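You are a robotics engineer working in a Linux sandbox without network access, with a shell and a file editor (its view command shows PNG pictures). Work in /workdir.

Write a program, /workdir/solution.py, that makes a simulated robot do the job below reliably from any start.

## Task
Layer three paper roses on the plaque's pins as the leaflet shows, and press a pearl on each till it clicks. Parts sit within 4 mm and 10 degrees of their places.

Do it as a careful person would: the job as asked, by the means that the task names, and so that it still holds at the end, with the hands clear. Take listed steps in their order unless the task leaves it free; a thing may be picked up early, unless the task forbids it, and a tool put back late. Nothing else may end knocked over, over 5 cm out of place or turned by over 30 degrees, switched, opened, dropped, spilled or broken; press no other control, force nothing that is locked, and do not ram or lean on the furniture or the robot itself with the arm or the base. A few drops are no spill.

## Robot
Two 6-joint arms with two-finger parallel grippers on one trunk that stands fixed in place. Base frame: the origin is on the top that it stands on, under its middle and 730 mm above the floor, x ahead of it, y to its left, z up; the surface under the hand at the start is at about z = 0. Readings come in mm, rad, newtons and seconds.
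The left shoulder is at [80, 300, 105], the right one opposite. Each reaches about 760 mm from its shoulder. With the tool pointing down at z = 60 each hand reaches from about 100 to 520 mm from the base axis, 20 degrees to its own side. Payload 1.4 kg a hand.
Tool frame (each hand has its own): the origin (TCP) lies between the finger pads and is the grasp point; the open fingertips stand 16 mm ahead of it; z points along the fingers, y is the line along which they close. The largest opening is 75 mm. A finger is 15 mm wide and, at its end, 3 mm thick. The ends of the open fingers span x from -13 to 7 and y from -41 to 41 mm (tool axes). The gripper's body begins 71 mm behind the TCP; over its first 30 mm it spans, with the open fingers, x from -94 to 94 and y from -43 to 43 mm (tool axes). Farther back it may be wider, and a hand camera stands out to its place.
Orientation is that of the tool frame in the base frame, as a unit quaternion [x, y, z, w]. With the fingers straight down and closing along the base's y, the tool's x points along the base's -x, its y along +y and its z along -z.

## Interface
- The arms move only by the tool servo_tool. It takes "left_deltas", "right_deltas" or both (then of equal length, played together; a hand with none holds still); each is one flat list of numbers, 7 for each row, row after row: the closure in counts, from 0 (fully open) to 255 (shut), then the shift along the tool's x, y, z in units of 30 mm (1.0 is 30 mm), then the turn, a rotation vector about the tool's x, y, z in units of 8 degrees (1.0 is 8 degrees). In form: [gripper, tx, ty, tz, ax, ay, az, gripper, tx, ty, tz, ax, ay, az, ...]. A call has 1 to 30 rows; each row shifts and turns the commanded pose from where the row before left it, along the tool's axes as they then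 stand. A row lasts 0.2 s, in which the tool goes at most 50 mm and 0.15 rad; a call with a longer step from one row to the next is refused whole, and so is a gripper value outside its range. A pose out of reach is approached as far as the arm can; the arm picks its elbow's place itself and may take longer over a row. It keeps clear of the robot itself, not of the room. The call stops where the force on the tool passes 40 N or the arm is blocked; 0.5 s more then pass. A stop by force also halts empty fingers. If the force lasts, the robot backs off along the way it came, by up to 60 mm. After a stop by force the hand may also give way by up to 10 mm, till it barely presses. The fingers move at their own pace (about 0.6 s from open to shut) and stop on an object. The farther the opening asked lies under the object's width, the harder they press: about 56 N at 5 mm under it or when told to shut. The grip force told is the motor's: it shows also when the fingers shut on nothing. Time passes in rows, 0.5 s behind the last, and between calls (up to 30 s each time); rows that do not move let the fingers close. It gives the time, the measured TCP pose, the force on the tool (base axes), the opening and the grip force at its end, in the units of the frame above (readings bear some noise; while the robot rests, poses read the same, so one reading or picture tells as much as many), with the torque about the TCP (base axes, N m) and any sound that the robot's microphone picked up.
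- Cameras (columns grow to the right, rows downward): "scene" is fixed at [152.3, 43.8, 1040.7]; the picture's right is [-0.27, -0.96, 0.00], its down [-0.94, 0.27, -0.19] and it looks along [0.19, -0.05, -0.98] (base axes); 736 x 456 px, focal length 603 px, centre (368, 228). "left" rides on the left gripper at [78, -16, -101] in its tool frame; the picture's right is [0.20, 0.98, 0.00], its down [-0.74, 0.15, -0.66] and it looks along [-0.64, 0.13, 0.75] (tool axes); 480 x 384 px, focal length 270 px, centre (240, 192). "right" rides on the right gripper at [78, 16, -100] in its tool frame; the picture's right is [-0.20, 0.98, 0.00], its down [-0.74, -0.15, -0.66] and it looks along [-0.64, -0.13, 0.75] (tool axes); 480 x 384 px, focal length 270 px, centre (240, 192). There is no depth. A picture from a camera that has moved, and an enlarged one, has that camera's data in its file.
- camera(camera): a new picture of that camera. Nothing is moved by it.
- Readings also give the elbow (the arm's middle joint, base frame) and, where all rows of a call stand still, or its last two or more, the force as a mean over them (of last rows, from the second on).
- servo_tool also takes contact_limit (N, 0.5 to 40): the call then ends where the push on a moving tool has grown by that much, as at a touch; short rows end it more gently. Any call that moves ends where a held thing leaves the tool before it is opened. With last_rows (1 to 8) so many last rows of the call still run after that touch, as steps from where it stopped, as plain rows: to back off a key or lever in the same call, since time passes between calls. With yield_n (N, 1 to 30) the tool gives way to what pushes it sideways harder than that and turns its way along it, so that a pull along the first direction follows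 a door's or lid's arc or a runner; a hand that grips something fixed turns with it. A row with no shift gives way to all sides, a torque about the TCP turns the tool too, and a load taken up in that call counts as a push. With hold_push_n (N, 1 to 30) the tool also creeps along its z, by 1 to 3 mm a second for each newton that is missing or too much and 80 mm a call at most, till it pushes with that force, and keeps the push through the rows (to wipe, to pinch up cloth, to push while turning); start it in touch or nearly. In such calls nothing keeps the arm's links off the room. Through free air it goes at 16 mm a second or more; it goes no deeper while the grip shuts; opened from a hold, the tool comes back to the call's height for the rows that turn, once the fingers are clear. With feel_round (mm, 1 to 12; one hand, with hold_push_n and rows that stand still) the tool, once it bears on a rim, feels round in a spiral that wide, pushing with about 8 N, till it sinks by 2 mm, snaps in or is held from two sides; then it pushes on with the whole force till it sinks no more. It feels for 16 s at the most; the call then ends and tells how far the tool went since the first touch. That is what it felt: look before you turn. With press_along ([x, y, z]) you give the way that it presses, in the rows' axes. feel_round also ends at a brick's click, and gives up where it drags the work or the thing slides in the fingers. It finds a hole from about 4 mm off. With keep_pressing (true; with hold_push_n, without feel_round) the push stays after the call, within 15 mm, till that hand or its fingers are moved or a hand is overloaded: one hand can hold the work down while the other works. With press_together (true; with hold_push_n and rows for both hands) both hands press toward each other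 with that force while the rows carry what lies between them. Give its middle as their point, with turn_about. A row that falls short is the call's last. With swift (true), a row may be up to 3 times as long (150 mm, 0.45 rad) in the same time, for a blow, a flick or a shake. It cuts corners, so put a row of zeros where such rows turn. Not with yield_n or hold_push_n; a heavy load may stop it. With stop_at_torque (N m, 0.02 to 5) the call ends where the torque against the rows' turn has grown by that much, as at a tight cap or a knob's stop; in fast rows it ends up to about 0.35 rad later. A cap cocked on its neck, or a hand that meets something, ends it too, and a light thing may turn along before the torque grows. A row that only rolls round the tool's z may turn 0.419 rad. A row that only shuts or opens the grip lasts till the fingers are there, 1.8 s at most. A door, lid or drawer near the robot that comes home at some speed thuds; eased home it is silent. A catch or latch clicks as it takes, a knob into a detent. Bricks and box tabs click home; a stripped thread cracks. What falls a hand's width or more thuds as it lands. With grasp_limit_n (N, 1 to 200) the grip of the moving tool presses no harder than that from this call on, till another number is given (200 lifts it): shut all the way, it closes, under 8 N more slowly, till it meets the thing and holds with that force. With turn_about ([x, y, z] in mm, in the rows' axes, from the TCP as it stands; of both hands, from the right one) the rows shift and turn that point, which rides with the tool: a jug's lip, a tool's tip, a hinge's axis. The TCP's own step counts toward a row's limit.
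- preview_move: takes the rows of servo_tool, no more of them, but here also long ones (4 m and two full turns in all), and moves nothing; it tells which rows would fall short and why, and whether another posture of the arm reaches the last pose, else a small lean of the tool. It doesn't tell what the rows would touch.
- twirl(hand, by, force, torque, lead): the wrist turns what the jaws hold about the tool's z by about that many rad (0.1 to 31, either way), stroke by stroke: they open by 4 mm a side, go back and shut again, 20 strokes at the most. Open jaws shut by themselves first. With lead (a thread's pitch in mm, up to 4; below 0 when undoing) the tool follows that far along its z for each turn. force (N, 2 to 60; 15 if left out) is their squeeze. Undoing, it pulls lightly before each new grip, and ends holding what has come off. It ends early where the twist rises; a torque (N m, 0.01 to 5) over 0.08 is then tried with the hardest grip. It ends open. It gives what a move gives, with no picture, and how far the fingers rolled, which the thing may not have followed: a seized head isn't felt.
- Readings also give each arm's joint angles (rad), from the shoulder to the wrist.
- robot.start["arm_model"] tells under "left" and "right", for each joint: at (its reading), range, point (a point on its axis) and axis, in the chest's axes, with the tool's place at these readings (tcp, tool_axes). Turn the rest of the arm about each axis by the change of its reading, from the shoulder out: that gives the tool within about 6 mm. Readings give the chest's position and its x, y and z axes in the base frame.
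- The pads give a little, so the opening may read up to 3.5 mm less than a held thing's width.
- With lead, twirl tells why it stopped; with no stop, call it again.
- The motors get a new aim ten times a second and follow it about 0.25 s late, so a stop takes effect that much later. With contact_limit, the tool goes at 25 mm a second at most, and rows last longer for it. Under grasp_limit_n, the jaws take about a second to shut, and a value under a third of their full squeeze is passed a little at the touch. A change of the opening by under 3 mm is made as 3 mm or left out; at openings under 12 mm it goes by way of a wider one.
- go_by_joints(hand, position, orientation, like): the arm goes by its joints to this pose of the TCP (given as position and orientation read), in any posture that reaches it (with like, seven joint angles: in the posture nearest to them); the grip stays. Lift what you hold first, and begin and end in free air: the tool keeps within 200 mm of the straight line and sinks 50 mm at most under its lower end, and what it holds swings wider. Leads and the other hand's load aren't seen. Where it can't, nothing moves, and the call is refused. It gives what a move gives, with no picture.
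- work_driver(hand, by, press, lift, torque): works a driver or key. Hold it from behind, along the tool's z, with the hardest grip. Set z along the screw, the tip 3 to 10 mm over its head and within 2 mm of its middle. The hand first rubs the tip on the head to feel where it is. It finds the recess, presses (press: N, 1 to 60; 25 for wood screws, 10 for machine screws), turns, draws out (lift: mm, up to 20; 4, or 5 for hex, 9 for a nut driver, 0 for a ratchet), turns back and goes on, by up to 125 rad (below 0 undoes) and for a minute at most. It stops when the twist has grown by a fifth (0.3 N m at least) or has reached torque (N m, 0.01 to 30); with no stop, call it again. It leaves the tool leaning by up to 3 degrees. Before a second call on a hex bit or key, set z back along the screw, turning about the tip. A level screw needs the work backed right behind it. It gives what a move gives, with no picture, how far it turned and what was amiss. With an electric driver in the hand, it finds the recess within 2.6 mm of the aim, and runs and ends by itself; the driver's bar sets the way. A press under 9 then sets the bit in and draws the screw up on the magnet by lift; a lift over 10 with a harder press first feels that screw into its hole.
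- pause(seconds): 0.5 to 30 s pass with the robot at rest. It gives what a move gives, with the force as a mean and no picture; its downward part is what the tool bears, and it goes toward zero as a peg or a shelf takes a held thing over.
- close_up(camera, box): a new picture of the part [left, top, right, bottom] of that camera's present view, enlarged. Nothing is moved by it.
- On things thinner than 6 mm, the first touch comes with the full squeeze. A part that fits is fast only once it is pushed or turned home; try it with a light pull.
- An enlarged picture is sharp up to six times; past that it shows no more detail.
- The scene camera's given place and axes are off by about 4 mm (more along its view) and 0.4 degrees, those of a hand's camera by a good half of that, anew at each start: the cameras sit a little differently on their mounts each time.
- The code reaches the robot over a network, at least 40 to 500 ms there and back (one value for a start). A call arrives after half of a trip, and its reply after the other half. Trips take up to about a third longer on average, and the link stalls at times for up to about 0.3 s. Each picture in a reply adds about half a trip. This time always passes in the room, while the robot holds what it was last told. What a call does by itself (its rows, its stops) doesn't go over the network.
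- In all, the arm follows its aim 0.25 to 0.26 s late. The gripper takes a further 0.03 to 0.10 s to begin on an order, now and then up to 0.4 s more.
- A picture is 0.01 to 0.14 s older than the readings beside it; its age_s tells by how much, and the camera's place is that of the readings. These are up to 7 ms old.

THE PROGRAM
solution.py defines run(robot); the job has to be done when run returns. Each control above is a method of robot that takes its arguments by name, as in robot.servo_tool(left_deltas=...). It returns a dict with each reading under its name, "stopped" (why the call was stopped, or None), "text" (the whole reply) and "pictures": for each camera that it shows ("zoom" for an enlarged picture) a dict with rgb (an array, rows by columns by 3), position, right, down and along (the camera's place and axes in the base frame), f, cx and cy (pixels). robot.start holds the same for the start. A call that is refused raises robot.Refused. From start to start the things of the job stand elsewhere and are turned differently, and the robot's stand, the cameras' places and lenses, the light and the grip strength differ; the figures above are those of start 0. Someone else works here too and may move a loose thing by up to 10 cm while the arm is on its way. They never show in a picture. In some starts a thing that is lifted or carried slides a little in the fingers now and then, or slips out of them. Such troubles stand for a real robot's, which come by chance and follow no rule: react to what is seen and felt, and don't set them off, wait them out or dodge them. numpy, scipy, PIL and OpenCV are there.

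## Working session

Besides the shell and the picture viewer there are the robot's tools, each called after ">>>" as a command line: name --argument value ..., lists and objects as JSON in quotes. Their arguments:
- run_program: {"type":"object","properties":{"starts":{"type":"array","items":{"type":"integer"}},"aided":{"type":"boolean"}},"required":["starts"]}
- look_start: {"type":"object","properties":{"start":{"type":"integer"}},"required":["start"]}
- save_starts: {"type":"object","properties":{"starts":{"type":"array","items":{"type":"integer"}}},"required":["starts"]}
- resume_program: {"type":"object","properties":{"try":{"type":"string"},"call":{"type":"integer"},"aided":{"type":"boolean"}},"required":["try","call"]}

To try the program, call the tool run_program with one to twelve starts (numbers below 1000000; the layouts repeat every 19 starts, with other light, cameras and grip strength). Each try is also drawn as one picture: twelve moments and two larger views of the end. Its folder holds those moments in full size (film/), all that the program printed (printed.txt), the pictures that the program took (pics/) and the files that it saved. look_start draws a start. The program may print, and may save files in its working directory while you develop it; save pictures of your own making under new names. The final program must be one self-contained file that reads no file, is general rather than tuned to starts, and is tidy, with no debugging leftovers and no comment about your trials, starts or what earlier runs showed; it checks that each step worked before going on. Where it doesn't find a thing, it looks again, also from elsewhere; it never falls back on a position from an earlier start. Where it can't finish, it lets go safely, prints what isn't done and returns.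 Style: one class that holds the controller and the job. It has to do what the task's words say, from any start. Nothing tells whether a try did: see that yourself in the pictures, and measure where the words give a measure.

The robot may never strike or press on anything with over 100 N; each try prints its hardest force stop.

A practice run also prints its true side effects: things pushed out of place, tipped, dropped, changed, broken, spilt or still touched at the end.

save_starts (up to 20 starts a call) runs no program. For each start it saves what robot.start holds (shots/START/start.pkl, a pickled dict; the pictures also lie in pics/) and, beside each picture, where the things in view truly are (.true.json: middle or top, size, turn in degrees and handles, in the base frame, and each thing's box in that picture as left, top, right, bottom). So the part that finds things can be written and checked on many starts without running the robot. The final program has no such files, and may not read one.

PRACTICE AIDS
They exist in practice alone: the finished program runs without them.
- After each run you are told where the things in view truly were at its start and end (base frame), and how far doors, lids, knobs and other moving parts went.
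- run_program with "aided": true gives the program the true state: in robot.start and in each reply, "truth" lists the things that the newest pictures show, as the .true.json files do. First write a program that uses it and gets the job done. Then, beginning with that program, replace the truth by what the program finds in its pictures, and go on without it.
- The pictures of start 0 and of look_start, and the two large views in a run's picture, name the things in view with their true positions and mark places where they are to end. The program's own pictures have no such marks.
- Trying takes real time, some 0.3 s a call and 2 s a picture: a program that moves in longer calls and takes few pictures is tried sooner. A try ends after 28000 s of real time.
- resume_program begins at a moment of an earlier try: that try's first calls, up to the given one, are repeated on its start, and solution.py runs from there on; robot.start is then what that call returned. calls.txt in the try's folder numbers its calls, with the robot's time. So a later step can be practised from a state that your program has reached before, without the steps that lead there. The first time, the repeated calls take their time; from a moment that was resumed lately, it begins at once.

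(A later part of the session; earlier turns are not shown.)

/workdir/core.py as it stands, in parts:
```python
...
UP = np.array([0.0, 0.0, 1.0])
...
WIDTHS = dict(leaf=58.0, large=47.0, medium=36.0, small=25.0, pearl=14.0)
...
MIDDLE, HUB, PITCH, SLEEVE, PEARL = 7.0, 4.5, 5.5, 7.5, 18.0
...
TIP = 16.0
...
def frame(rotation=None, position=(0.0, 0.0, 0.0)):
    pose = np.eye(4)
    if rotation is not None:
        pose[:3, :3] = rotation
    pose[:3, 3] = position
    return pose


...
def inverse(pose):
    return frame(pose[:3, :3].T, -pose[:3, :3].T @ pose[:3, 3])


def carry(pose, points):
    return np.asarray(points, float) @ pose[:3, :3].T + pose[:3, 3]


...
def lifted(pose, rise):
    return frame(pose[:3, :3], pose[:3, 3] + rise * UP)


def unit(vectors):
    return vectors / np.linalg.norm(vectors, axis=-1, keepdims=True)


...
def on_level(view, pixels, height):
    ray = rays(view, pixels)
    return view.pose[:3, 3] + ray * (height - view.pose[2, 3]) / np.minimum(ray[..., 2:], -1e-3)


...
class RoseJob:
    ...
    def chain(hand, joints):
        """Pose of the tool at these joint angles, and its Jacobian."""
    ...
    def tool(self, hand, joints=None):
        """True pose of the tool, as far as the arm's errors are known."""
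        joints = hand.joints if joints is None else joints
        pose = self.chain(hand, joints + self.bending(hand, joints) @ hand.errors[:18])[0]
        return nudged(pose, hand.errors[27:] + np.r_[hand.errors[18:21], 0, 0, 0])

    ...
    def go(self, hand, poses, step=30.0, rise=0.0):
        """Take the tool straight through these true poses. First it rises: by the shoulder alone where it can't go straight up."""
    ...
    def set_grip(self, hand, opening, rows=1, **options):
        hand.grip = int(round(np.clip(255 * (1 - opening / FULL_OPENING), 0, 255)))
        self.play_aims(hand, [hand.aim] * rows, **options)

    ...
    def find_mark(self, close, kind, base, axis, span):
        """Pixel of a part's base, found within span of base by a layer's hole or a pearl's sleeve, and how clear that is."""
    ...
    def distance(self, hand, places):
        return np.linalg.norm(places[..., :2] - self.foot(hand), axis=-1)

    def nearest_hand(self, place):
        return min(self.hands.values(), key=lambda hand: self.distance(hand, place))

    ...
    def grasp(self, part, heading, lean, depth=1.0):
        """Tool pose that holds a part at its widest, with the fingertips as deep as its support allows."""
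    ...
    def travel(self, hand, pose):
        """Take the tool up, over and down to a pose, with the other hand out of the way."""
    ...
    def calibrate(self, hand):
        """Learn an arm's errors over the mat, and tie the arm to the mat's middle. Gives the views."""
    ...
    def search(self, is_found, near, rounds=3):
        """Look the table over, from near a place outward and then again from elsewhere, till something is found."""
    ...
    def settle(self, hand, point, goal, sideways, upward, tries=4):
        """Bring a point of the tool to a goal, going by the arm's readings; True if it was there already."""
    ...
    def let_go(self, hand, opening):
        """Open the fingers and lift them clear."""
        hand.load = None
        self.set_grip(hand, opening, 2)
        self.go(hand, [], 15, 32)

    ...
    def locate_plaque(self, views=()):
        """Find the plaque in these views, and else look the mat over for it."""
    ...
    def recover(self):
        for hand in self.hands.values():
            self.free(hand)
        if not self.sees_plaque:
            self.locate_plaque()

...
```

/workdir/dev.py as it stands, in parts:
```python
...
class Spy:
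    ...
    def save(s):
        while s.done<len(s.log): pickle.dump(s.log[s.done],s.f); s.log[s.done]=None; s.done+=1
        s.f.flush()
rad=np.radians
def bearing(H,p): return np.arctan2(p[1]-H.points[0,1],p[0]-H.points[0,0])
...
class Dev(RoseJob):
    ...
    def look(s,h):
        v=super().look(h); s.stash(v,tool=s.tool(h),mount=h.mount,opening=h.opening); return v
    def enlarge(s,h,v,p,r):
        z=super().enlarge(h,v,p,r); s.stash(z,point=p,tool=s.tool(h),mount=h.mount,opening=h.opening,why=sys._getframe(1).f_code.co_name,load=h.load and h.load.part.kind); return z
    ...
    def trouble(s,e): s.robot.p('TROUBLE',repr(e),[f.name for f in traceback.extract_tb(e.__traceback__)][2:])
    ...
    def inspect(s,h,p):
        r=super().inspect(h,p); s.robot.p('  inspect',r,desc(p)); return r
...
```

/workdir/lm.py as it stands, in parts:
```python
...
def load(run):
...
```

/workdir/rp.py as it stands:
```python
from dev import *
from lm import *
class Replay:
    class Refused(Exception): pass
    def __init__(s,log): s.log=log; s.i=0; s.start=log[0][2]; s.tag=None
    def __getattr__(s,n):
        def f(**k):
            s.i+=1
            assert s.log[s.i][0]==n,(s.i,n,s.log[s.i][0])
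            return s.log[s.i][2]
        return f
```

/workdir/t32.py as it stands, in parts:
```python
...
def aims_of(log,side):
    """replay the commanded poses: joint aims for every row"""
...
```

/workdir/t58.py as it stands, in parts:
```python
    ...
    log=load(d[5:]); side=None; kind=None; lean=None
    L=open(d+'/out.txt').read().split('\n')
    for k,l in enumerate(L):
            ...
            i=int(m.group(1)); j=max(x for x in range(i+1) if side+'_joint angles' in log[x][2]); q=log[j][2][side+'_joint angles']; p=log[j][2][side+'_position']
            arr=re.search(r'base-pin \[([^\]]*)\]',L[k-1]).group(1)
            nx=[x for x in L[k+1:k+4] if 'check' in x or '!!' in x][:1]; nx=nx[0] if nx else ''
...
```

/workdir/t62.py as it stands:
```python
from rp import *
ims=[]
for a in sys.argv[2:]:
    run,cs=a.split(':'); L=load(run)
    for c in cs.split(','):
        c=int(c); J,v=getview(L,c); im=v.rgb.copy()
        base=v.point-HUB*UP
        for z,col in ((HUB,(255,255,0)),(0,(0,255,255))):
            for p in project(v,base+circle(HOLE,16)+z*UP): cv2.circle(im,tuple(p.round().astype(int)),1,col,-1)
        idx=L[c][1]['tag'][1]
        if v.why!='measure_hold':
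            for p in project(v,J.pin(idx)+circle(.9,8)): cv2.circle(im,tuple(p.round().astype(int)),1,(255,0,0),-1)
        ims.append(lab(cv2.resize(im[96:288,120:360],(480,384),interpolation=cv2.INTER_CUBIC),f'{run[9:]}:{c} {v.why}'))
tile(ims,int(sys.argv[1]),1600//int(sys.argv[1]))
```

View /workdir/tmp/b.png

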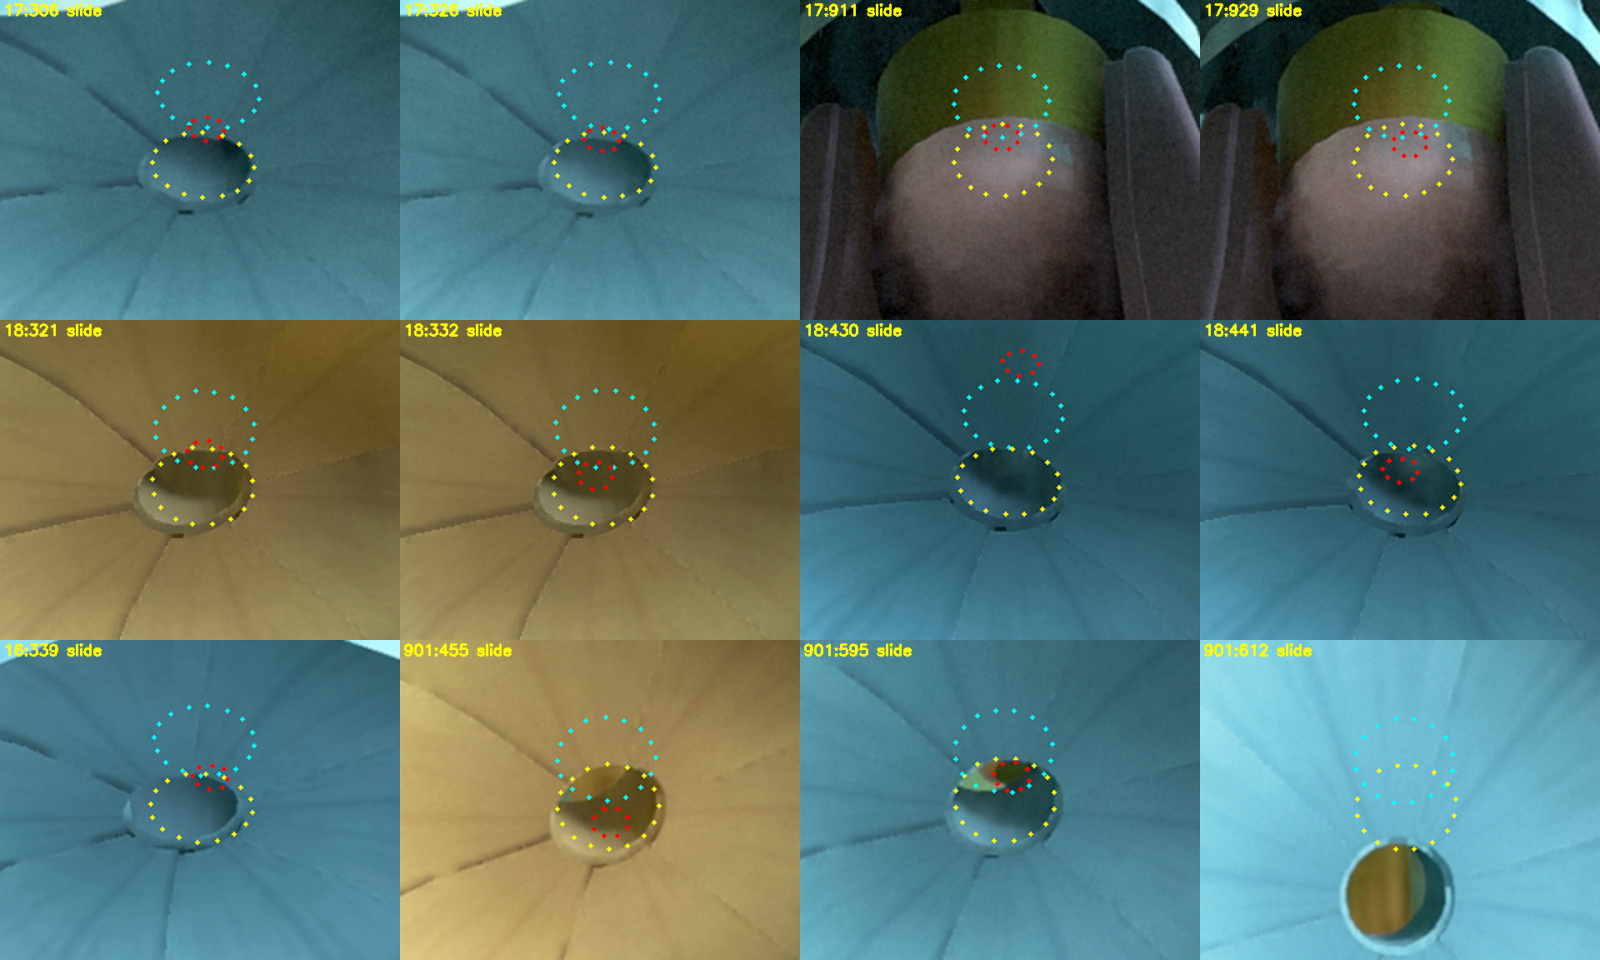

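View /workdir/tmp/a.png

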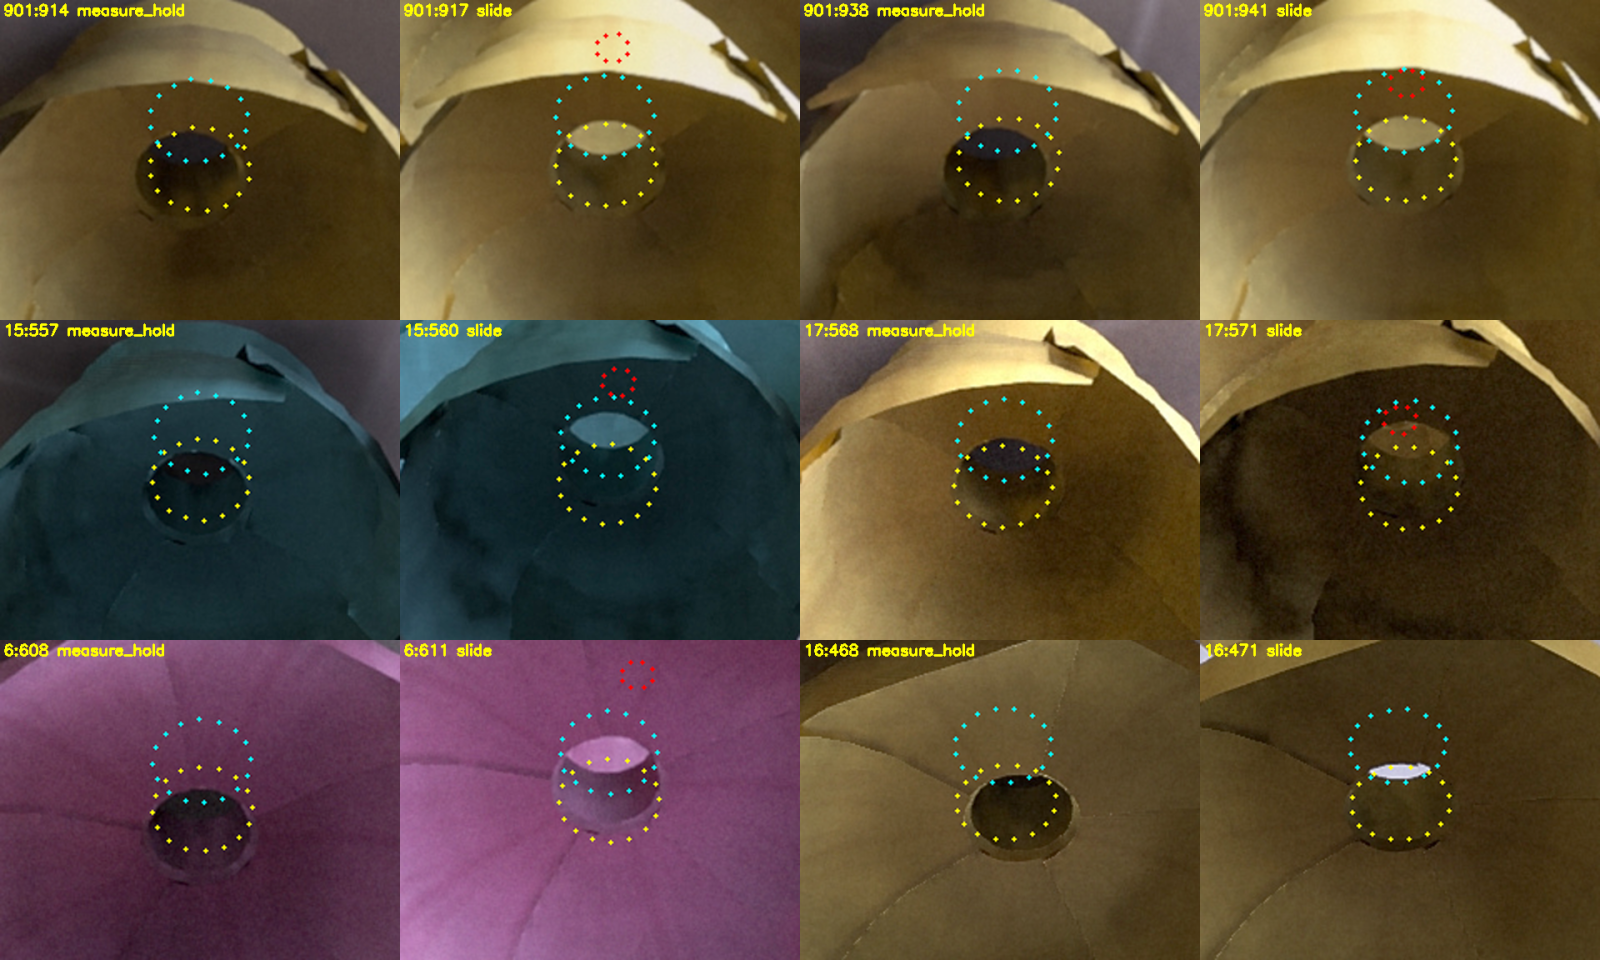

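```bash
cd /workdir && cat > t63.py <<'EOF'
from rp import *
import re
rows=[]
def arr(s): return np.array(s.replace(',',' ').split(),float)
for d in sorted(glob.glob('runs/01[789]_start*')):
    L=open(d+'/out.txt').read().split('\n'); log=None
    for k,l in enumerate(L):
        if '=====' in l: kind=l.split()[-2]
        m=re.search(r'inspect True \w+ \w+ \[([^\]]*)\]',l)
        if m: c=arr(m.group(1))
        m=re.match(r'\[ *(\d+) +\d+\] +hold \[([^\]]*)\] tilt \[([^\]]*)\]',l)
        if m:
            log=log or load(d[5:]); i=int(m.group(1)); V=log[i][1]['view']; b=arr(m.group(2)); T=V['tool']
            pre=carry(inverse(T),c-7*UP); post=carry(T,b); h=unit(T[:3,0]*[1,1,0]); 
            nx=[x for x in L[k+1:k+9] if 'check' in x or 'TROUBLE' in x or 'seated' in x]
            dep=None
            if len(nx)>1 and 'check' in nx[1]: dep=-arr(re.search(r'base-pin \[([^\]]*)\]',nx[1]).group(1))[2]
            rows.append((kind,d[5:],i,round(-arr(m.group(3))[0]),round((post-c)@h,2),round(pre[1],2),round(b[1],2),round(b[0],1),dep))
pickle.dump(rows,open('tmp/holds.pkl','wb'))
for kind in STEPS:
    R=[r for r in rows if r[0]==kind and r[-1] is not None]; a=np.array([r[3:] for r in R])
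    print(kind,len(R),'dx mean/sd',a[:,1].mean().round(2),a[:,1].std().round(2),'pre y sd',a[:,2].std().round(2),'post y sd',a[:,3].std().round(2),'corr dx,|pre y|',np.corrcoef(a[:,1],abs(a[:,2]))[0,1].round(2))
    for r in sorted(R,key=lambda r:r[4]):
        if r[-1]<4 or r[4]<-1.5: print('   ',*r[1:],'STALL'*int(r[-1]<4))
EOF
python t63.py
```

```text
Traceback (most recent call last):
  File "/workdir/t63.py", line 17, in <module>
    if len(nx)>1 and 'check' in nx[1]: dep=-arr(re.search(r'base-pin \[([^\]]*)\]',nx[1]).group(1))[2]
                                                ^^^^^^^^^^^^^^^^^^^^^^^^^^^^^^^^^^^^^^^^^^^^^^^
AttributeError: 'NoneType' object has no attribute 'group'
```

```bash
cd /workdir && sed -i "s/if len(nx)>1 and 'check' in nx\[1\]/if len(nx)>1 and 'base-pin' in nx[1]/" t63.py && python t63.py
```

```text
leaf 69 dx mean/sd 0.77 1.0 pre y sd 0.8 post y sd 0.6 corr dx,|pre y| 0.11
    019_start901 212 19 -1.9 -0.05 -0.59 3.0 6.48 
    018_start11 169 8 -1.7 0.37 1.71 0.6 9.27 
    019_start12 189 15 -1.54 -0.62 0.34 2.8 7.61 
    017_start8 142 19 -0.25 1.67 0.22 6.5 1.93 STALL
    017_start3 203 0 0.65 -0.46 0.7 -0.2 1.58 STALL
    017_start3 130 12 0.85 -0.31 0.04 4.4 0.91 STALL
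    019_start18 186 7 1.5 1.38 0.41 4.2 2.19 STALL
large 72 dx mean/sd -0.54 0.82 pre y sd 0.8 post y sd 0.75 corr dx,|pre y| -0.29
    018_start2 214 11 -2.67 -1.96 -0.04 -1.5 9.11 
    019_start16 265 8 -2.14 1.04 -0.52 1.2 3.07 STALL
    019_start16 316 16 -1.92 1.37 -0.4 2.9 2.29 STALL
    019_start6 228 0 -1.9 -1.58 -0.59 -3.3 9.06 
    019_start15 209 16 -1.81 0.31 -0.78 3.6 -5.5 STALL
    019_start12 281 19 -1.79 0.74 0.09 4.9 8.39 
    019_start903 440 4 -1.78 1.31 0.22 -0.4 6.66 
    019_start903 392 4 -1.74 0.4 1.02 -0.6 7.08 
    018_start7 262 15 -1.7 -2.18 1.21 1.8 2.66 STALL
    019_start14 260 4 -1.6 -0.77 1.62 0.5 2.53 STALL
    019_start18 396 16 -1.53 -0.42 0.02 2.9 1.78 STALL
    019_start901 580 0 -1.37 0.25 -1.44 -1.3 2.27 STALL
    019_start903 302 19 -1.31 0.23 0.04 5.3 1.5 STALL
    019_start18 286 8 -1.22 1.03 -1.03 1.5 2.95 STALL
    019_start17 244 19 -1.2 -0.81 -1.17 5.7 1.92 STALL
    019_start16 365 16 -1.09 -1.08 -1.12 3.7 1.71 STALL
    019_start901 402 0 -0.86 1.19 -1.9 -0.5 3.7 STALL
    019_start901 638 0 -0.82 0.72 -1.71 -0.3 3.13 STALL
    019_start14 184 16 -0.78 -0.11 0.78 4.4 -3.75 STALL
    018_start4 208 16 -0.6 0.59 -0.36 4.8 1.39 STALL
    019_start18 352 8 -0.57 -0.96 -0.06 1.0 2.2 STALL
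    019_start15 272 8 -0.24 -0.58 -0.73 3.0 2.89 STALL
    018_start6 227 20 1.52 -1.49 1.29 7.7 -27.12 STALL
medium 60 dx mean/sd -0.36 0.82 pre y sd 0.84 post y sd 0.65 corr dx,|pre y| -0.04
    019_start16 496 8 -1.71 -0.12 0.26 0.6 6.96 
    019_start16 762 8 -1.38 -0.12 0.61 2.0 1.6 STALL
    018_start10 355 8 -0.72 -1.28 0.05 1.7 1.08 STALL
    018_start10 418 0 -0.59 -0.68 0.95 -1.1 0.98 STALL
    019_start15 375 3 -0.37 0.1 0.25 0.3 -4.21 STALL
    017_start8 441 -1 -0.34 -0.35 -0.53 0.5 1.63 STALL
small 60 dx mean/sd -0.35 0.53 pre y sd 0.99 post y sd 0.65 corr dx,|pre y| 0.14
    019_start15 487 0 -2.11 0.73 -0.7 -2.9 6.96 
    019_start17 498 4 0.11 0.38 0.14 2.4 1.22 STALL
pearl 51 dx mean/sd -0.24 0.21 pre y sd 0.52 post y sd 0.68 corr dx,|pre y| -0.2
    019_start16 1035 8 -0.19 0.69 0.38 2.8 0.9 STALL
    019_start17 689 0 0.04 -1.07 -1.18 1.1 1.2 STALL
    019_start17 872 11 0.14 -0.33 0.64 2.2 3.09 STALL
```

```bash
cd /workdir && f=$(ls shots/*/pics/*left.true.json | head -1); python -c "
import json,sys
d=json.load(open('$f'))
for t in (d if isinstance(d,list) else d.get('things',d)): print(str(t)[:330])" | head -8; python t62.py 5 019_start18:286,289,396,399,352 019_start17:244,247 019_start16:265,316,365 019_start901:402,580,638 019_start14:260 019_start15:272
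```

```text
{'name': 'green leaf layer', 'centre': [537.0, 308.0, 16.0], 'size': [58.0, 58.0, 14.0], 'yaw': 82.0, 'tilt': 0, 'foot_top_z': [9.0, 23.0], 'box': [208, 206, 259, 243]}
{'name': 'green leaf layer', 'centre': [245.0, -120.0, 16.0], 'size': [58.0, 58.0, 14.0], 'yaw': -76.0, 'tilt': 0, 'foot_top_z': [9.0, 23.0]}
{'name': 'green leaf layer', 'centre': [509.0, -179.0, 16.0], 'size': [58.0, 58.0, 14.0], 'yaw': 47.0, 'tilt': 0, 'foot_top_z': [9.0, 23.0]}
{'name': 'large pink petal layer', 'centre': [297.0, -294.0, 16.0], 'size': [47.0, 47.0, 14.0], 'yaw': -161.0, 'tilt': 0, 'foot_top_z': [9.0, 23.0]}
{'name': 'large yellow petal layer', 'centre': [202.0, 199.0, 8.0], 'size': [47.0, 47.0, 14.0], 'yaw': -14.0, 'tilt': 5, 'foot_top_z': [-2.0, 17.0]}
{'name': 'large teal petal layer', 'centre': [348.0, 222.0, 16.0], 'size': [47.0, 47.0, 14.0], 'yaw': -129.0, 'tilt': 0, 'foot_top_z': [9.0, 23.0], 'box': [103, 0, 180, 43]}
{'name': 'medium pink petal layer', 'centre': [532.0, 214.0, 16.0], 'size': [36.0, 36.0, 14.0], 'yaw': -20.0, 'tilt': 0, 'foot_top_z': [9.0, 23.0]}
{'name': 'medium yellow petal layer', 'centre': [213.0, 92.0, 12.0], 'size': [36.0, 36.0, 14.0], 'yaw': -54.0, 'tilt': 51, 'foot_top_z': [-12.0, 36.0]}
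```

View /workdir/tmp/a.png

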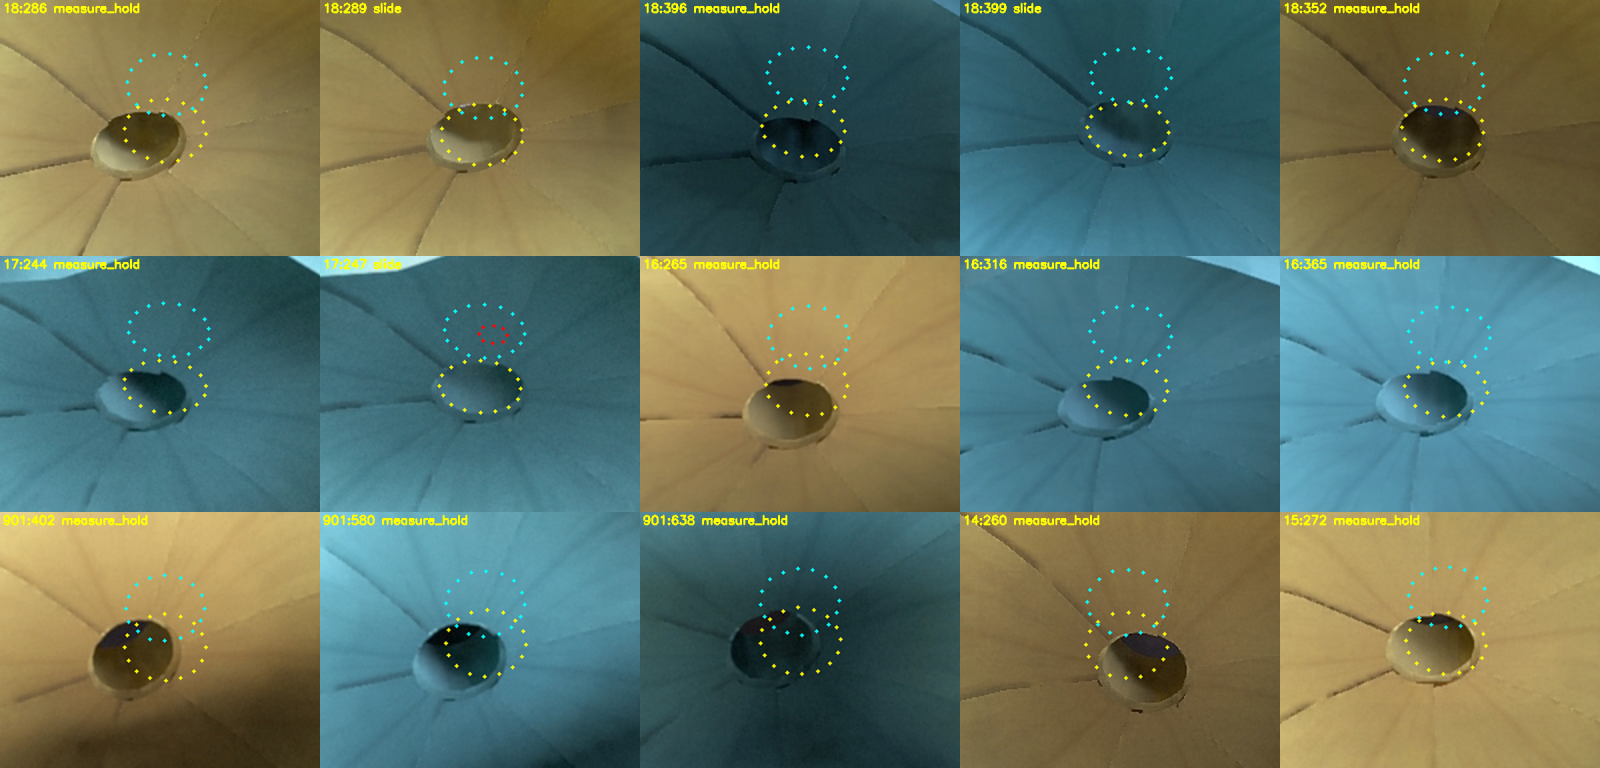

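```bash
cd /workdir && cat > exp1.py <<'EOF'
import sys,os; sys.path.insert(0,'/workdir')
from dev import *
def truth(S,name):
    t=S.log[-1][2].get('truth') or []
    c=[x for x in t if x['name']==name]
    return c
def run(robot):
    S=Spy(robot); S.budget=1000; J=Dev(S); n=int(os.getcwd().split('start')[-1]); rng=np.random.default_rng(n)
    try:
        J.locate_plaque([view for hand in J.hands.values() for view in J.calibrate(hand)])
        J.search(lambda: len(J.parts)>=15,J.mat+(0,380),1)
        for kind,count in (('large',44),('medium',12),('leaf',10),('small',10)):
            c=[p for p in J.parts if p.kind==kind and p.axis[2]==1 and p.centre[2]>15]
            p=min(c,key=lambda p:abs(J.distance(J.nearest_hand(p.centre),p.centre)-300)); H=J.nearest_hand(p.centre); W=WIDTHS[kind]
            name='green leaf layer' if kind=='leaf' else f'{kind} {p.colour} petal layer'
            for k in range(count):
              try:
                head=J.bearing(H,p.centre)+rad(rng.uniform(-35,35)); lean=rad(rng.choice([0,8,16]) if kind in('large','leaf') else 0); depth=rng.choice([1,1,.55,1.25]); off=rng.uniform(-1.5,1.5); sq=int(rng.choice([2,4,4,8]))
                J.travel(H,lifted(J.grasp(p,head,lean,depth),32)); J.set_grip(H,W+14)
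                J.inspect(H,p)
                if p not in J.parts: J.parts.append(p)
                pose=J.grasp(p,head,lean,depth)@frame(None,(0,off,0))
                J.go(H,[lifted(pose,1.5)],10); J.settle(H,(0,0,TIP),carry(pose,(0,0,TIP)),2.5,1.2)
                def meas():
                    v=J.look(H); t=min(truth(S,name),key=lambda t:np.linalg.norm(np.array(t['centre'])-p.centre)); T=J.tool(H); base=p.centre-7*UP
                    z=J.enlarge(H,v,base+HUB*UP,15); px,cl=J.find_mark(z,kind,base,UP,4.5)
                    return dict(call=len(S.log)-1,base=carry(inverse(T),on_level(z,px,9)),world=on_level(z,px,9),tilt=t['tilt'],yaw=t['yaw'],c=t['centre'],tip=carry(T,(0,0,TIP)),opening=H.opening,tool=T)
                a=meas(); J.set_grip(H,0,8,grasp_limit_n=sq); b=meas()
                J.set_grip(H,W+8,3); J.set_grip(H,0,8,grasp_limit_n=sq); c2=meas()
                J.let_go(H,W+14)
                S.p('TRIAL',kind,'lean',round(np.degrees(lean)),'depth',depth,'sq',sq,'tipz',a['tip'][2],'phase',round((a['yaw']-np.degrees(head))%360),'pre',a['base'][:2],'| post',b['base'][:2],'tilt',b['tilt'],'open',b['opening'],'| again',c2['base'][:2],'tilt',c2['tilt'])
                pickle.dump((kind,lean,depth,sq,head,a,b,c2),open('trials.pkl','ab'))
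                p.centre=np.r_[c2['world'][:2],16]; p.sightings=[]
              except (RuntimeError,S.Refused) as e: J.trouble(e); J.recover()
    except BaseException as e: S.p('END',traceback.format_exc())
    S.save()
EOF
sed -i 's/S.budget=1000/S.budget=1700/; s/if p not in J.parts/if not any(q is p for q in J.parts)/' exp1.py; cp exp1.py solution.py
```

```text
(no output)
```

>>> run_program --starts '[16,18]' --aided true

```text
start 16: the program ran to its end; ended at 1782 s after 1393 calls; force stops 0; side effects: none; picture: runs/020_start16/film.png
truly, at the start (base frame, mm): green leaf layer middle [250.0, 364.0, 16.0], turned -56.0 degrees; green leaf layer middle [331.0, -331.0, 16.0], turned -57.0 degrees; green leaf layer middle [460.0, -127.0, 16.0], turned -8.0 degrees; large pink petal layer middle [495.0, -285.0, 16.0], turned -42.0 degrees; large yellow petal layer middle [449.0, 349.0, 16.0], turned 148.0 degrees; large teal petal layer middle [477.0, 209.0, 16.0], turned 96.0 degrees; medium pink petal layer middle [514.0, 91.0, 16.0], turned -146.0 degrees; medium yellow petal layer middle [158.0, -62.0, 7.0], turned 124.0 degrees; medium teal petal layer middle [315.0, 261.0, 16.0], turned 139.0 degrees; small pink petal layer middle [525.0, -22.0, 16.0], turned 166.0 degrees; small yellow petal layer middle [463.0, 144.0, 16.0], turned 8.0 degrees; small teal petal layer middle [342.0, -173.0, 16.0], turned 56.0 degrees; pearl cap middle [398.0, 198.0, 16.0], turned 6.0 degrees; pearl cap middle [522.0, -76.0, 16.0], turned 142.0 degrees; pearl cap middle [469.0, -223.0, 16.0], turned -145.0 degrees; wooden heart middle [499.0, -460.0, 9.0], turned -75.0 degrees
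truly, at the end (base frame, mm): green leaf layer middle [250.0, 364.0, 16.0], turned -56.0 degrees; green leaf layer middle [325.0, -341.0, 16.0], turned -59.0 degrees; green leaf layer middle [460.0, -127.0, 16.0], turned -8.0 degrees; large pink petal layer middle [495.0, -285.0, 16.0], turned -42.0 degrees; large yellow petal layer middle [459.0, 364.0, 16.0], turned 124.0 degrees; large teal petal layer middle [477.0, 209.0, 16.0], turned 96.0 degrees; medium pink petal layer middle [514.0, 91.0, 16.0], turned -146.0 degrees; medium yellow petal layer middle [158.0, -62.0, 7.0], turned 124.0 degrees; medium teal petal layer middle [317.0, 267.0, 16.0], turned 135.0 degrees; small pink petal layer middle [525.0, -22.0, 16.0], turned 166.0 degrees; small yellow petal layer middle [463.0, 144.0, 16.0], turned 8.0 degrees; small teal petal layer middle [345.0, -181.0, 16.0], turned 57.0 degrees; pearl cap middle [398.0, 200.0, 16.0], turned 88.0 degrees; pearl cap middle [520.0, -78.0, 16.0], turned -134.0 degrees; wall plaque middle [330.0, 0.0, 31.0], turned -90.0 degrees; brown project board middle [380.0, 0.0, 5.0], turned -90.0 degrees

start 18: the program ran to its end; ended at 2020 s after 1359 calls; force stops 0; side effects: none; picture: runs/020_start18/film.png
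truly, at the start (base frame, mm): green leaf layer middle [441.0, 389.0, 12.0], turned -169.0 degrees; green leaf layer middle [201.0, -94.0, 8.0], turned -69.0 degrees; green leaf layer middle [476.0, -133.0, 16.0], turned 80.0 degrees; large pink petal layer middle [446.0, -262.0, 16.0], turned 86.0 degrees; large yellow petal layer middle [212.0, 330.0, 12.0], turned -108.0 degrees; large teal petal layer middle [496.0, 223.0, 16.0], turned -36.0 degrees; medium pink petal layer middle [374.0, 228.0, 16.0], turned 109.0 degrees; medium yellow petal layer middle [210.0, 70.0, 9.0], turned 69.0 degrees; medium teal petal layer middle [234.0, 159.0, 16.0], turned 43.0 degrees; small pink petal layer middle [526.0, 159.0, 16.0], turned -178.0 degrees; small yellow petal layer middle [482.0, 119.0, 16.0], turned -49.0 degrees; pearl cap middle [503.0, 12.0, 16.0], turned 104.0 degrees; pearl cap middle [425.0, 145.0, 16.0], turned 78.0 degrees; pearl cap middle [555.0, -20.0, 9.0], turned -5.0 degrees; wooden heart middle [499.0, -460.0, 9.0], turned -75.0 degrees; teal t-shirt middle [338.0, -500.0, 33.0], its own corners (two of the hem, then the upper outer ends) [[259.0, -447.0, 2.0], [434.0, -427.0, 5.0], [405.0, -495.0, 1.0], [316.0, -503.0, 1.0]], the middle of its top edge [402.0, -517.0, 2.0], 18% lying open
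truly, at the end (base frame, mm): green leaf layer middle [443.0, 391.0, 11.0], turned -164.0 degrees; green leaf layer middle [198.0, -95.0, 8.0], turned -76.0 degrees; green leaf layer middle [478.0, -138.0, 16.0], turned 84.0 degrees; large pink petal layer middle [450.0, -275.0, 16.0], turned 87.0 degrees; large yellow petal layer middle [210.0, 330.0, 11.0], turned -109.0 degrees; large teal petal layer middle [496.0, 223.0, 16.0], turned -36.0 degrees; medium pink petal layer middle [375.0, 225.0, 16.0], turned 111.0 degrees; medium yellow petal layer middle [209.0, 71.0, 8.0], turned 74.0 degrees; medium teal petal layer middle [234.0, 159.0, 16.0], turned 43.0 degrees; small pink petal layer middle [526.0, 159.0, 16.0], turned -178.0 degrees; small yellow petal layer middle [482.0, 119.0, 16.0], turned -49.0 degrees; small teal petal layer middle [504.0, -216.0, 16.0], turned -39.0 degrees; pearl cap middle [500.0, 11.0, 16.0], turned -172.0 degrees; pearl cap middle [422.0, 146.0, 16.0], turned 161.0 degrees; pearl cap middle [555.0, -20.0, 9.0], turned -5.0 degrees; brown project board middle [380.0, 0.0, 5.0], turned -90.0 degrees
```

```bash
cd /workdir && cat > t64.py <<'EOF'
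from rp import *
def trials(pat='runs/020*'):
    for d in sorted(glob.glob(pat)):
        if not os.path.exists(d+'/trials.pkl'): continue
        f=open(d+'/trials.pkl','rb')
        while 1:
            try: yield (d[5:],*pickle.load(f))
            except EOFError: break
if __name__=='__main__':
  np.set_printoptions(precision=1,suppress=True,formatter={'float':lambda x:f'{x:5.1f}'})
  T=list(trials())
  for kind in ('large','medium','leaf','small'):
    print(kind)
    for run,k,lean,depth,sq,head,a,b,c in sorted([t for t in T if t[1]==kind],key=lambda t:t[6]['base'][1]):
        if kind=='large' or b['tilt']>2: print(run[-2:],f"L{np.degrees(lean):2.0f} z{a['tip'][2]:4.1f} s{sq} pre",a['base'][:2],'d',b['base'][:2]-a['base'][:2],f"t{b['tilt']:2d} | t{c['tilt']:2d}")
    print(len([t for t in T if t[1]==kind]))
EOF
python t64.py
```

```text
large
16 L 8 z12.4 s4 pre [  3.6  -3.7] d [ -1.5   4.0] t 3 | t 3
16 L 0 z14.5 s4 pre [ -2.8  -3.1] d [ -2.8   3.9] t 0 | t 4
16 L 8 z10.2 s2 pre [  1.7  -2.1] d [ -1.8   3.1] t 6 | t 1
18 L 0 z16.0 s8 pre [  0.1  -1.8] d [ -3.3   3.4] t16 | t 3
18 L 0 z14.9 s4 pre [  1.7  -1.8] d [ -0.5   3.5] t16 | t 1
18 L 8 z15.3 s4 pre [  2.1  -1.6] d [ -2.9   2.5] t12 | t92
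18 L 0 z16.2 s8 pre [  1.9  -1.4] d [ -2.3   2.9] t12 | t 0
16 L 8 z13.9 s4 pre [  3.9  -1.4] d [ -3.7   4.1] t13 | t 4
16 L 8 z17.0 s4 pre [  4.1  -1.3] d [ -0.4   1.3] t 1 | t 1
16 L 8 z11.6 s8 pre [  1.2  -1.3] d [ -2.4   2.0] t 7 | t 5
16 L 0 z11.3 s2 pre [ -0.2  -1.2] d [ -1.8   2.7] t 7 | t 1
18 L 8 z13.1 s2 pre [  2.1  -1.1] d [ -2.3   1.6] t 6 | t 7
16 L 8 z14.0 s2 pre [  3.6  -1.1] d [ -1.1   1.7] t 4 | t 4
16 L 0 z13.5 s4 pre [  1.0  -1.0] d [ -2.2   3.7] t13 | t 5
18 L 8 z10.9 s8 pre [  4.0  -1.0] d [ -1.4   1.8] t 6 | t 7
16 L 0 z12.7 s4 pre [  0.6  -0.9] d [ -0.9   0.9] t 3 | t 4
16 L 8 z13.3 s4 pre [  4.3  -0.9] d [ -2.5   2.3] t 6 | t 5
16 L 8 z17.4 s4 pre [  4.7  -0.9] d [ -2.3   3.2] t11 | t 6
16 L16 z17.0 s2 pre [  3.5  -0.9] d [ -1.8   2.7] t 8 | t 3
16 L 8 z13.8 s2 pre [  2.5  -0.9] d [ -1.4   2.5] t 7 | t11
18 L 0 z16.6 s2 pre [  1.3  -0.8] d [ -1.8   1.4] t 6 | t 3
16 L16 z13.1 s2 pre [  6.5  -0.8] d [ -2.6   2.6] t 6 | t 3
18 L 0 z12.0 s8 pre [  3.6  -0.8] d [ -0.9   1.1] t 4 | t 4
16 L 8 z13.7 s4 pre [  5.4  -0.8] d [ -1.9   1.9] t 4 | t 5
16 L16 z14.0 s2 pre [  4.4  -0.7] d [ -2.5   2.5] t 7 | t13
16 L 0 z15.0 s2 pre [  0.7  -0.7] d [ -0.2   0.9] t 1 | t 1
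16 L16 z13.7 s8 pre [  5.0  -0.6] d [ -3.3   2.2] t 6 | t 2
16 L 0 z10.0 s4 pre [ -0.8  -0.6] d [ -0.8   1.5] t 4 | t 4
16 L16 z12.5 s8 pre [  5.7  -0.6] d [ -0.9   1.9] t 4 | t 4
18 L 0 z16.6 s2 pre [  1.8  -0.6] d [ -0.6   1.3] t 5 | t 9
18 L 8 z12.9 s2 pre [  3.3  -0.6] d [ -2.1   1.0] t 5 | t 2
16 L16 z14.0 s2 pre [  5.2  -0.6] d [ -1.9   2.5] t 7 | t11
18 L 8 z13.1 s8 pre [  2.2  -0.5] d [ -1.7   0.9] t 4 | t 2
18 L16 z17.6 s8 pre [  4.8  -0.5] d [  0.2   0.8] t 0 | t 0
18 L16 z14.8 s4 pre [  4.6  -0.5] d [ -2.5   0.9] t 5 | t 3
18 L16 z14.3 s2 pre [  5.1  -0.4] d [ -0.6   0.7] t 1 | t 2
18 L16 z15.0 s4 pre [  6.7  -0.3] d [ -0.3   0.6] t 1 | t 2
18 L 0 z13.8 s8 pre [ -0.9  -0.3] d [ -0.5   0.9] t 3 | t 3
16 L 0 z11.6 s4 pre [  1.0  -0.2] d [ -0.8   1.1] t 3 | t 3
18 L16 z14.9 s4 pre [  6.2  -0.2] d [ -1.3   0.7] t 4 | t 4
16 L 0 z15.9 s4 pre [ -0.2  -0.1] d [ -0.7   1.2] t 4 | t 5
18 L16 z14.0 s4 pre [  5.4  -0.1] d [ -0.6  -0.1] t 1 | t 1
16 L 0 z12.5 s8 pre [  0.9  -0.1] d [ -0.3   0.5] t 1 | t 2
18 L16 z12.8 s8 pre [  5.6  -0.1] d [ -1.5   0.5] t 3 | t 4
18 L 8 z12.5 s4 pre [  3.8  -0.0] d [ -0.6   0.3] t 2 | t 2
18 L 0 z12.3 s4 pre [  3.6   0.0] d [ -0.9   0.5] t 2 | t 4
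18 L16 z13.7 s2 pre [  4.9   0.0] d [ -0.8   0.3] t 2 | t 2
16 L16 z16.7 s4 pre [  6.8   0.0] d [ -0.5   0.4] t 1 | t 1
18 L 0 z12.7 s4 pre [  1.6   0.0] d [ -0.3   0.3] t 1 | t 1
16 L16 z14.0 s4 pre [  4.8   0.1] d [ -0.1   0.7] t 0 | t 0
16 L16 z15.1 s2 pre [  5.1   0.1] d [ -0.1   0.0] t 0 | t 1
16 L16 z16.5 s4 pre [  5.6   0.2] d [ -1.4   1.4] t 4 | t 4
18 L16 z14.0 s8 pre [  3.9   0.2] d [ -0.4  -0.3] t 1 | t 2
16 L 0 z11.5 s8 pre [  1.3   0.2] d [ -0.3   0.3] t 1 | t 1
18 L16 z13.9 s4 pre [  3.3   0.3] d [ -0.3  -0.2] t 1 | t 2
16 L16 z17.3 s4 pre [  5.3   0.3] d [ -0.4  -0.1] t 1 | t 2
18 L16 z13.8 s8 pre [  3.9   0.3] d [ -0.4   0.1] t 1 | t 2
18 L 8 z11.9 s4 pre [  4.1   0.3] d [ -0.0  -0.1] t 0 | t 1
18 L 8 z13.6 s2 pre [  4.2   0.4] d [ -0.4   0.1] t 1 | t 1
16 L 8 z13.9 s4 pre [  2.0   0.4] d [ -0.6  -0.3] t 2 | t 3
18 L16 z12.5 s2 pre [  4.6   0.4] d [ -0.7  -0.3] t 1 | t 1
16 L16 z13.1 s4 pre [  3.9   0.5] d [ -0.6  -0.2] t 1 | t 3
18 L 0 z16.5 s4 pre [  1.0   0.5] d [ -0.4   0.2] t 1 | t 3
16 L 0 z15.7 s8 pre [  0.8   0.5] d [ -0.4   0.4] t 1 | t 2
18 L16 z13.6 s4 pre [  5.1   0.5] d [ -0.6  -0.5] t 1 | t 3
18 L 0 z12.1 s2 pre [  1.3   0.6] d [ -1.0  -0.8] t 2 | t 4
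18 L 8 z15.3 s8 pre [  3.4   0.6] d [ -1.1  -1.0] t 3 | t 3
18 L16 z14.2 s4 pre [  4.3   0.7] d [ -1.2  -1.1] t 3 | t 3
18 L16 z13.6 s4 pre [  5.7   0.7] d [ -1.6  -1.0] t 2 | t 4
18 L 0 z12.6 s2 pre [  1.4   0.7] d [ -1.3  -1.3] t 4 | t 4
18 L 0 z17.4 s4 pre [  0.2   0.8] d [ -0.2   0.1] t 1 | t 2
18 L 0 z11.6 s2 pre [  0.6   0.8] d [ -1.0  -1.0] t 3 | t 3
18 L16 z17.5 s8 pre [  8.0   0.8] d [ -2.0  -1.3] t 4 | t 5
18 L 0 z11.7 s4 pre [  1.8   0.8] d [ -0.7  -1.3] t 4 | t 5
18 L 8 z16.5 s8 pre [  3.9   0.9] d [ -1.6  -1.3] t 4 | t 6
18 L 0 z12.9 s2 pre [  0.7   1.1] d [ -1.0  -1.7] t 5 | t 6
16 L 0 z11.5 s4 pre [  1.2   1.1] d [ -0.6  -0.4] t 3 | t 3
18 L16 z13.2 s2 pre [  6.6   1.3] d [ -2.5  -2.3] t 6 | t 1
18 L16 z11.9 s2 pre [  4.6   1.3] d [ -1.5  -1.7] t 4 | t 1
16 L 8 z15.0 s4 pre [  1.3   1.4] d [ -1.4  -1.3] t 5 | t 5
16 L 8 z13.7 s8 pre [  3.3   1.4] d [ -1.5  -0.4] t 4 | t 5
16 L16 z13.2 s4 pre [  3.9   1.5] d [ -3.4  -2.1] t11 | t 3
16 L16 z16.7 s4 pre [  4.8   1.5] d [ -0.4  -0.9] t 1 | t 2
16 L16 z14.2 s4 pre [  5.9   1.5] d [ -1.7  -1.1] t 4 | t 1
16 L 8 z11.7 s4 pre [  3.3   1.6] d [  0.0  -1.0] t 0 | t 0
16 L16 z16.0 s4 pre [  6.4   1.7] d [ -1.1  -1.9] t 8 | t10
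16 L 0 z10.5 s2 pre [  1.9   2.1] d [ -2.0  -2.7] t 9 | t16
16 L 8 z17.3 s2 pre [  3.2   3.2] d [  0.6  -3.1] t 2 | t 4
88
medium
16 L 0 z10.4 s8 pre [  3.9  -1.6] d [ -0.5   2.3] t 3 | t 1
16 L 0 z11.4 s4 pre [  0.9  -1.4] d [  0.3   1.2] t 3 | t 0
24
leaf
18 L 0 z11.8 s4 pre [  2.7  -0.9] d [ -0.7   1.3] t 3 | t 2
18 L16 z15.4 s2 pre [  9.6  -0.6] d [ -1.2   0.8] t 3 | t 2
18 L 8 z15.7 s4 pre [  5.9  -0.5] d [ -1.0   0.9] t 3 | t 3
16 L16 z13.6 s2 pre [  7.4   2.0] d [ -0.7  -3.6] t 6 | t 2
18 L 8 z13.3 s4 pre [  7.5   2.4] d [ -0.2  -2.0] t 3 | t 2
18 L 8 z13.0 s2 pre [  5.5   2.4] d [ -1.2  -2.0] t 3 | t 3
20
small
18 L 0 z12.8 s8 pre [  1.9   0.0] d [ -4.7  -3.7] t32 | t92
18 L 0 z12.0 s4 pre [  0.3   0.9] d [  0.2  -0.9] t 3 | t 1
18 L 0 z12.0 s8 pre [ -0.6   1.2] d [ -1.1  -0.7] t 3 | t 3
20
```

```bash
cd /workdir && cat > t65.py <<'EOF'
from t32 import *
for run in ('019_start15','019_start17','019_start6'):
    log=load(run)
    for side in SIDES:
        J,H,out=aims_of(log,side); X=[];Y=[]
        for i,(A,q) in out.items():
            r=log[i][2]; Jm=J.chain(H,q)[1]; tau=Jm[:3].T@np.array(r[side+'_contact_force'])/1e3+Jm[3:].T@np.array(r[side+'_moment'])
            X.append(A[-1]-q); Y.append(tau)
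        X=np.array(X);Y=np.array(Y); ok=(abs(X)<0.1).all(1)
        print(run,side,[np.polyfit(X[ok,j],Y[ok,j],1).round(1).tolist() for j in (1,2,3,4)],[np.corrcoef(X[ok,j],Y[ok,j])[0,1].round(2) for j in (1,2,3,4)])
EOF
python t65.py; tail -22 runs/019_start13/out.txt | cut -c1-260 | uniq -f3 | tail -8; grep -n "variety\|plan " runs/019_start13/out.txt | tail -3 | cut -c1-200;  awk '/^\[2[0-6][0-9]/' runs/019_start13/out.txt | grep -v seated | cut -c1-200 | sed -n '28,44p'
```

```text
019_start15 left [[-31.8, 0.1], [-67.5, 0.1], [10.1, 0.2], [3.3, 0.0]] [np.float64(-0.47), np.float64(-0.45), np.float64(0.06), np.float64(0.1)]
019_start15 right [[-30.1, 0.1], [-36.1, 0.3], [1.7, 0.1], [1.6, 0.0]] [np.float64(-0.35), np.float64(-0.23), np.float64(0.02), np.float64(0.05)]
019_start17 left [[-32.6, -0.2], [-83.8, -0.7], [32.6, -0.3], [-2.8, 0.0]] [np.float64(-0.48), np.float64(-0.44), np.float64(0.2), np.float64(-0.08)]
019_start17 right [[-42.0, 0.0], [-48.6, -0.4], [16.4, 0.0], [0.3, 0.0]] [np.float64(-0.66), np.float64(-0.41), np.float64(0.12), np.float64(0.01)]
019_start6 left [[-0.1, 0.1], [-56.4, 0.2], [7.4, 0.1], [-1.4, -0.0]] [np.float64(-0.0), np.float64(-0.43), np.float64(0.07), np.float64(-0.05)]
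019_start6 right [[-3.0, 0.2], [-27.0, 0.3], [18.4, 0.2], [-0.5, -0.0]] [np.float64(-0.07), np.float64(-0.3), np.float64(0.2), np.float64(-0.02)]
[267   376]    !! servo_tool None ['left hand out of reach, approached as far as the arm can: row 1 (row 1: the arm would meet the other arm; short by 4.0 mm and 0.017 rad)']
[267   376] TROUBLE RuntimeError("the arm can't get there") ['free', 'regain', 'go', 'follow', 'play_aims']
[268   377]    !! servo_tool None ['left hand out of reach, approached as far as the arm can: row 1 (row 1: the arm would meet the other arm; short by 5.0 mm and 0.017 rad)']
[268   377] TROUBLE RuntimeError("the arm can't get there") ['free', 'regain', 'go', 'follow', 'play_aims']
[269   378]    !! servo_tool None ['left hand out of reach, approached as far as the arm can: row 1 (row 1: the arm would meet the other arm; short by 4.0 mm and 0.017 rad)']
[269   378] TROUBLE RuntimeError("the arm can't get there") ['free', 'regain', 'go', 'follow', 'play_aims']
[270   379]    !! servo_tool None ['left hand out of reach, approached as far as the arm can: row 1 (row 1: the arm would meet the other arm; short by 4.0 mm and 0.017 rad)']
[271   380] done [1, 1, 1] cpu 21.33
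58:[188   294] plan large pink [ 149.7 -218.2    7. ] tilt 0 az -0 n1 q[0.98 0.97 0.   0.  ] | left head -80 (bear -81 r 516) lean 20 end None crowd 0.0 0.4s
62:[194   304] plan large pink [ 149.7 -218.2    7. ] tilt 0 az -0 n1 q[0.98 0.97 0.   0.  ] | left head -80 (bear -81 r 516) lean 20 end None crowd 0.0 0.4s
66:[200   315] plan large pink [ 149.7 -218.2    7. ] tilt 0 az -0 n1 q[0.98 0.97 0.   0.  ] | left head -80 (bear -81 r 516) lean 20 end None crowd 0.0 0.4s
[214   331]    !! servo_tool None ['left hand out of reach, approached as far as the arm can: row 1 (row 1: the arm would meet the other arm; short by 4.0 mm and 0.017 rad)']
[214   331] TROUBLE RuntimeError("the arm can't get there") ['free', 'regain', 'go', 'follow', 'play_aims']
[215   331]    !! servo_tool None ['left hand out of reach, approached as far as the arm can: row 1 (row 1: the arm would meet the other arm; short by 5.0 mm and 0.017 rad)']
[215   331] TROUBLE RuntimeError("the arm can't get there") ['free', 'regain', 'go', 'follow', 'play_aims']
[216   332]    !! servo_tool None ['left hand out of reach, approached as far as the arm can: row 1 (row 1: the arm would meet the other arm; short by 5.0 mm and 0.017 rad)']
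[216   332] TROUBLE RuntimeError("the arm can't get there") ['free', 'regain', 'go', 'follow', 'play_aims']
[217   333]    !! servo_tool None ['left hand out of reach, approached as far as the arm can: row 1 (row 1: the arm would meet the other arm; short by 4.0 mm and 0.017 rad)']
[217   333] TROUBLE RuntimeError("the arm can't get there") ['free', 'regain', 'go', 'follow', 'play_aims']
[218   334]    !! servo_tool None ['left hand out of reach, approached as far as the arm can: row 1 (row 1: the arm would meet the other arm; short by 5.0 mm and 0.017 rad)']
[218   334] TROUBLE RuntimeError("the arm can't get there") ['free', 'regain', 'go', 'follow', 'play_aims']
[219   335]    !! servo_tool None ['left hand out of reach, approached as far as the arm can: row 1 (row 1: the arm would meet the other arm; short by 4.0 mm and 0.017 rad)']
[219   335] TROUBLE RuntimeError("the arm can't get there") ['free', 'regain', 'go', 'follow', 'play_aims']
[220   336]    !! servo_tool None ['left hand out of reach, approached as far as the arm can: row 1 (row 1: the arm would meet the other arm; short by 4.0 mm and 0.017 rad)']
[220   336] TROUBLE RuntimeError("the arm can't get there") ['free', 'regain', 'go', 'follow', 'play_aims']
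[221   337]    !! servo_tool None ['left hand out of reach, approached as far as the arm can: row 1 (row 1: the arm would meet the other arm; short by 5.0 mm and 0.017 rad)']
[221   337] TROUBLE RuntimeError("the arm can't get there") ['free', 'regain', 'go', 'follow', 'play_aims']
[221   337] ===== large 1
```

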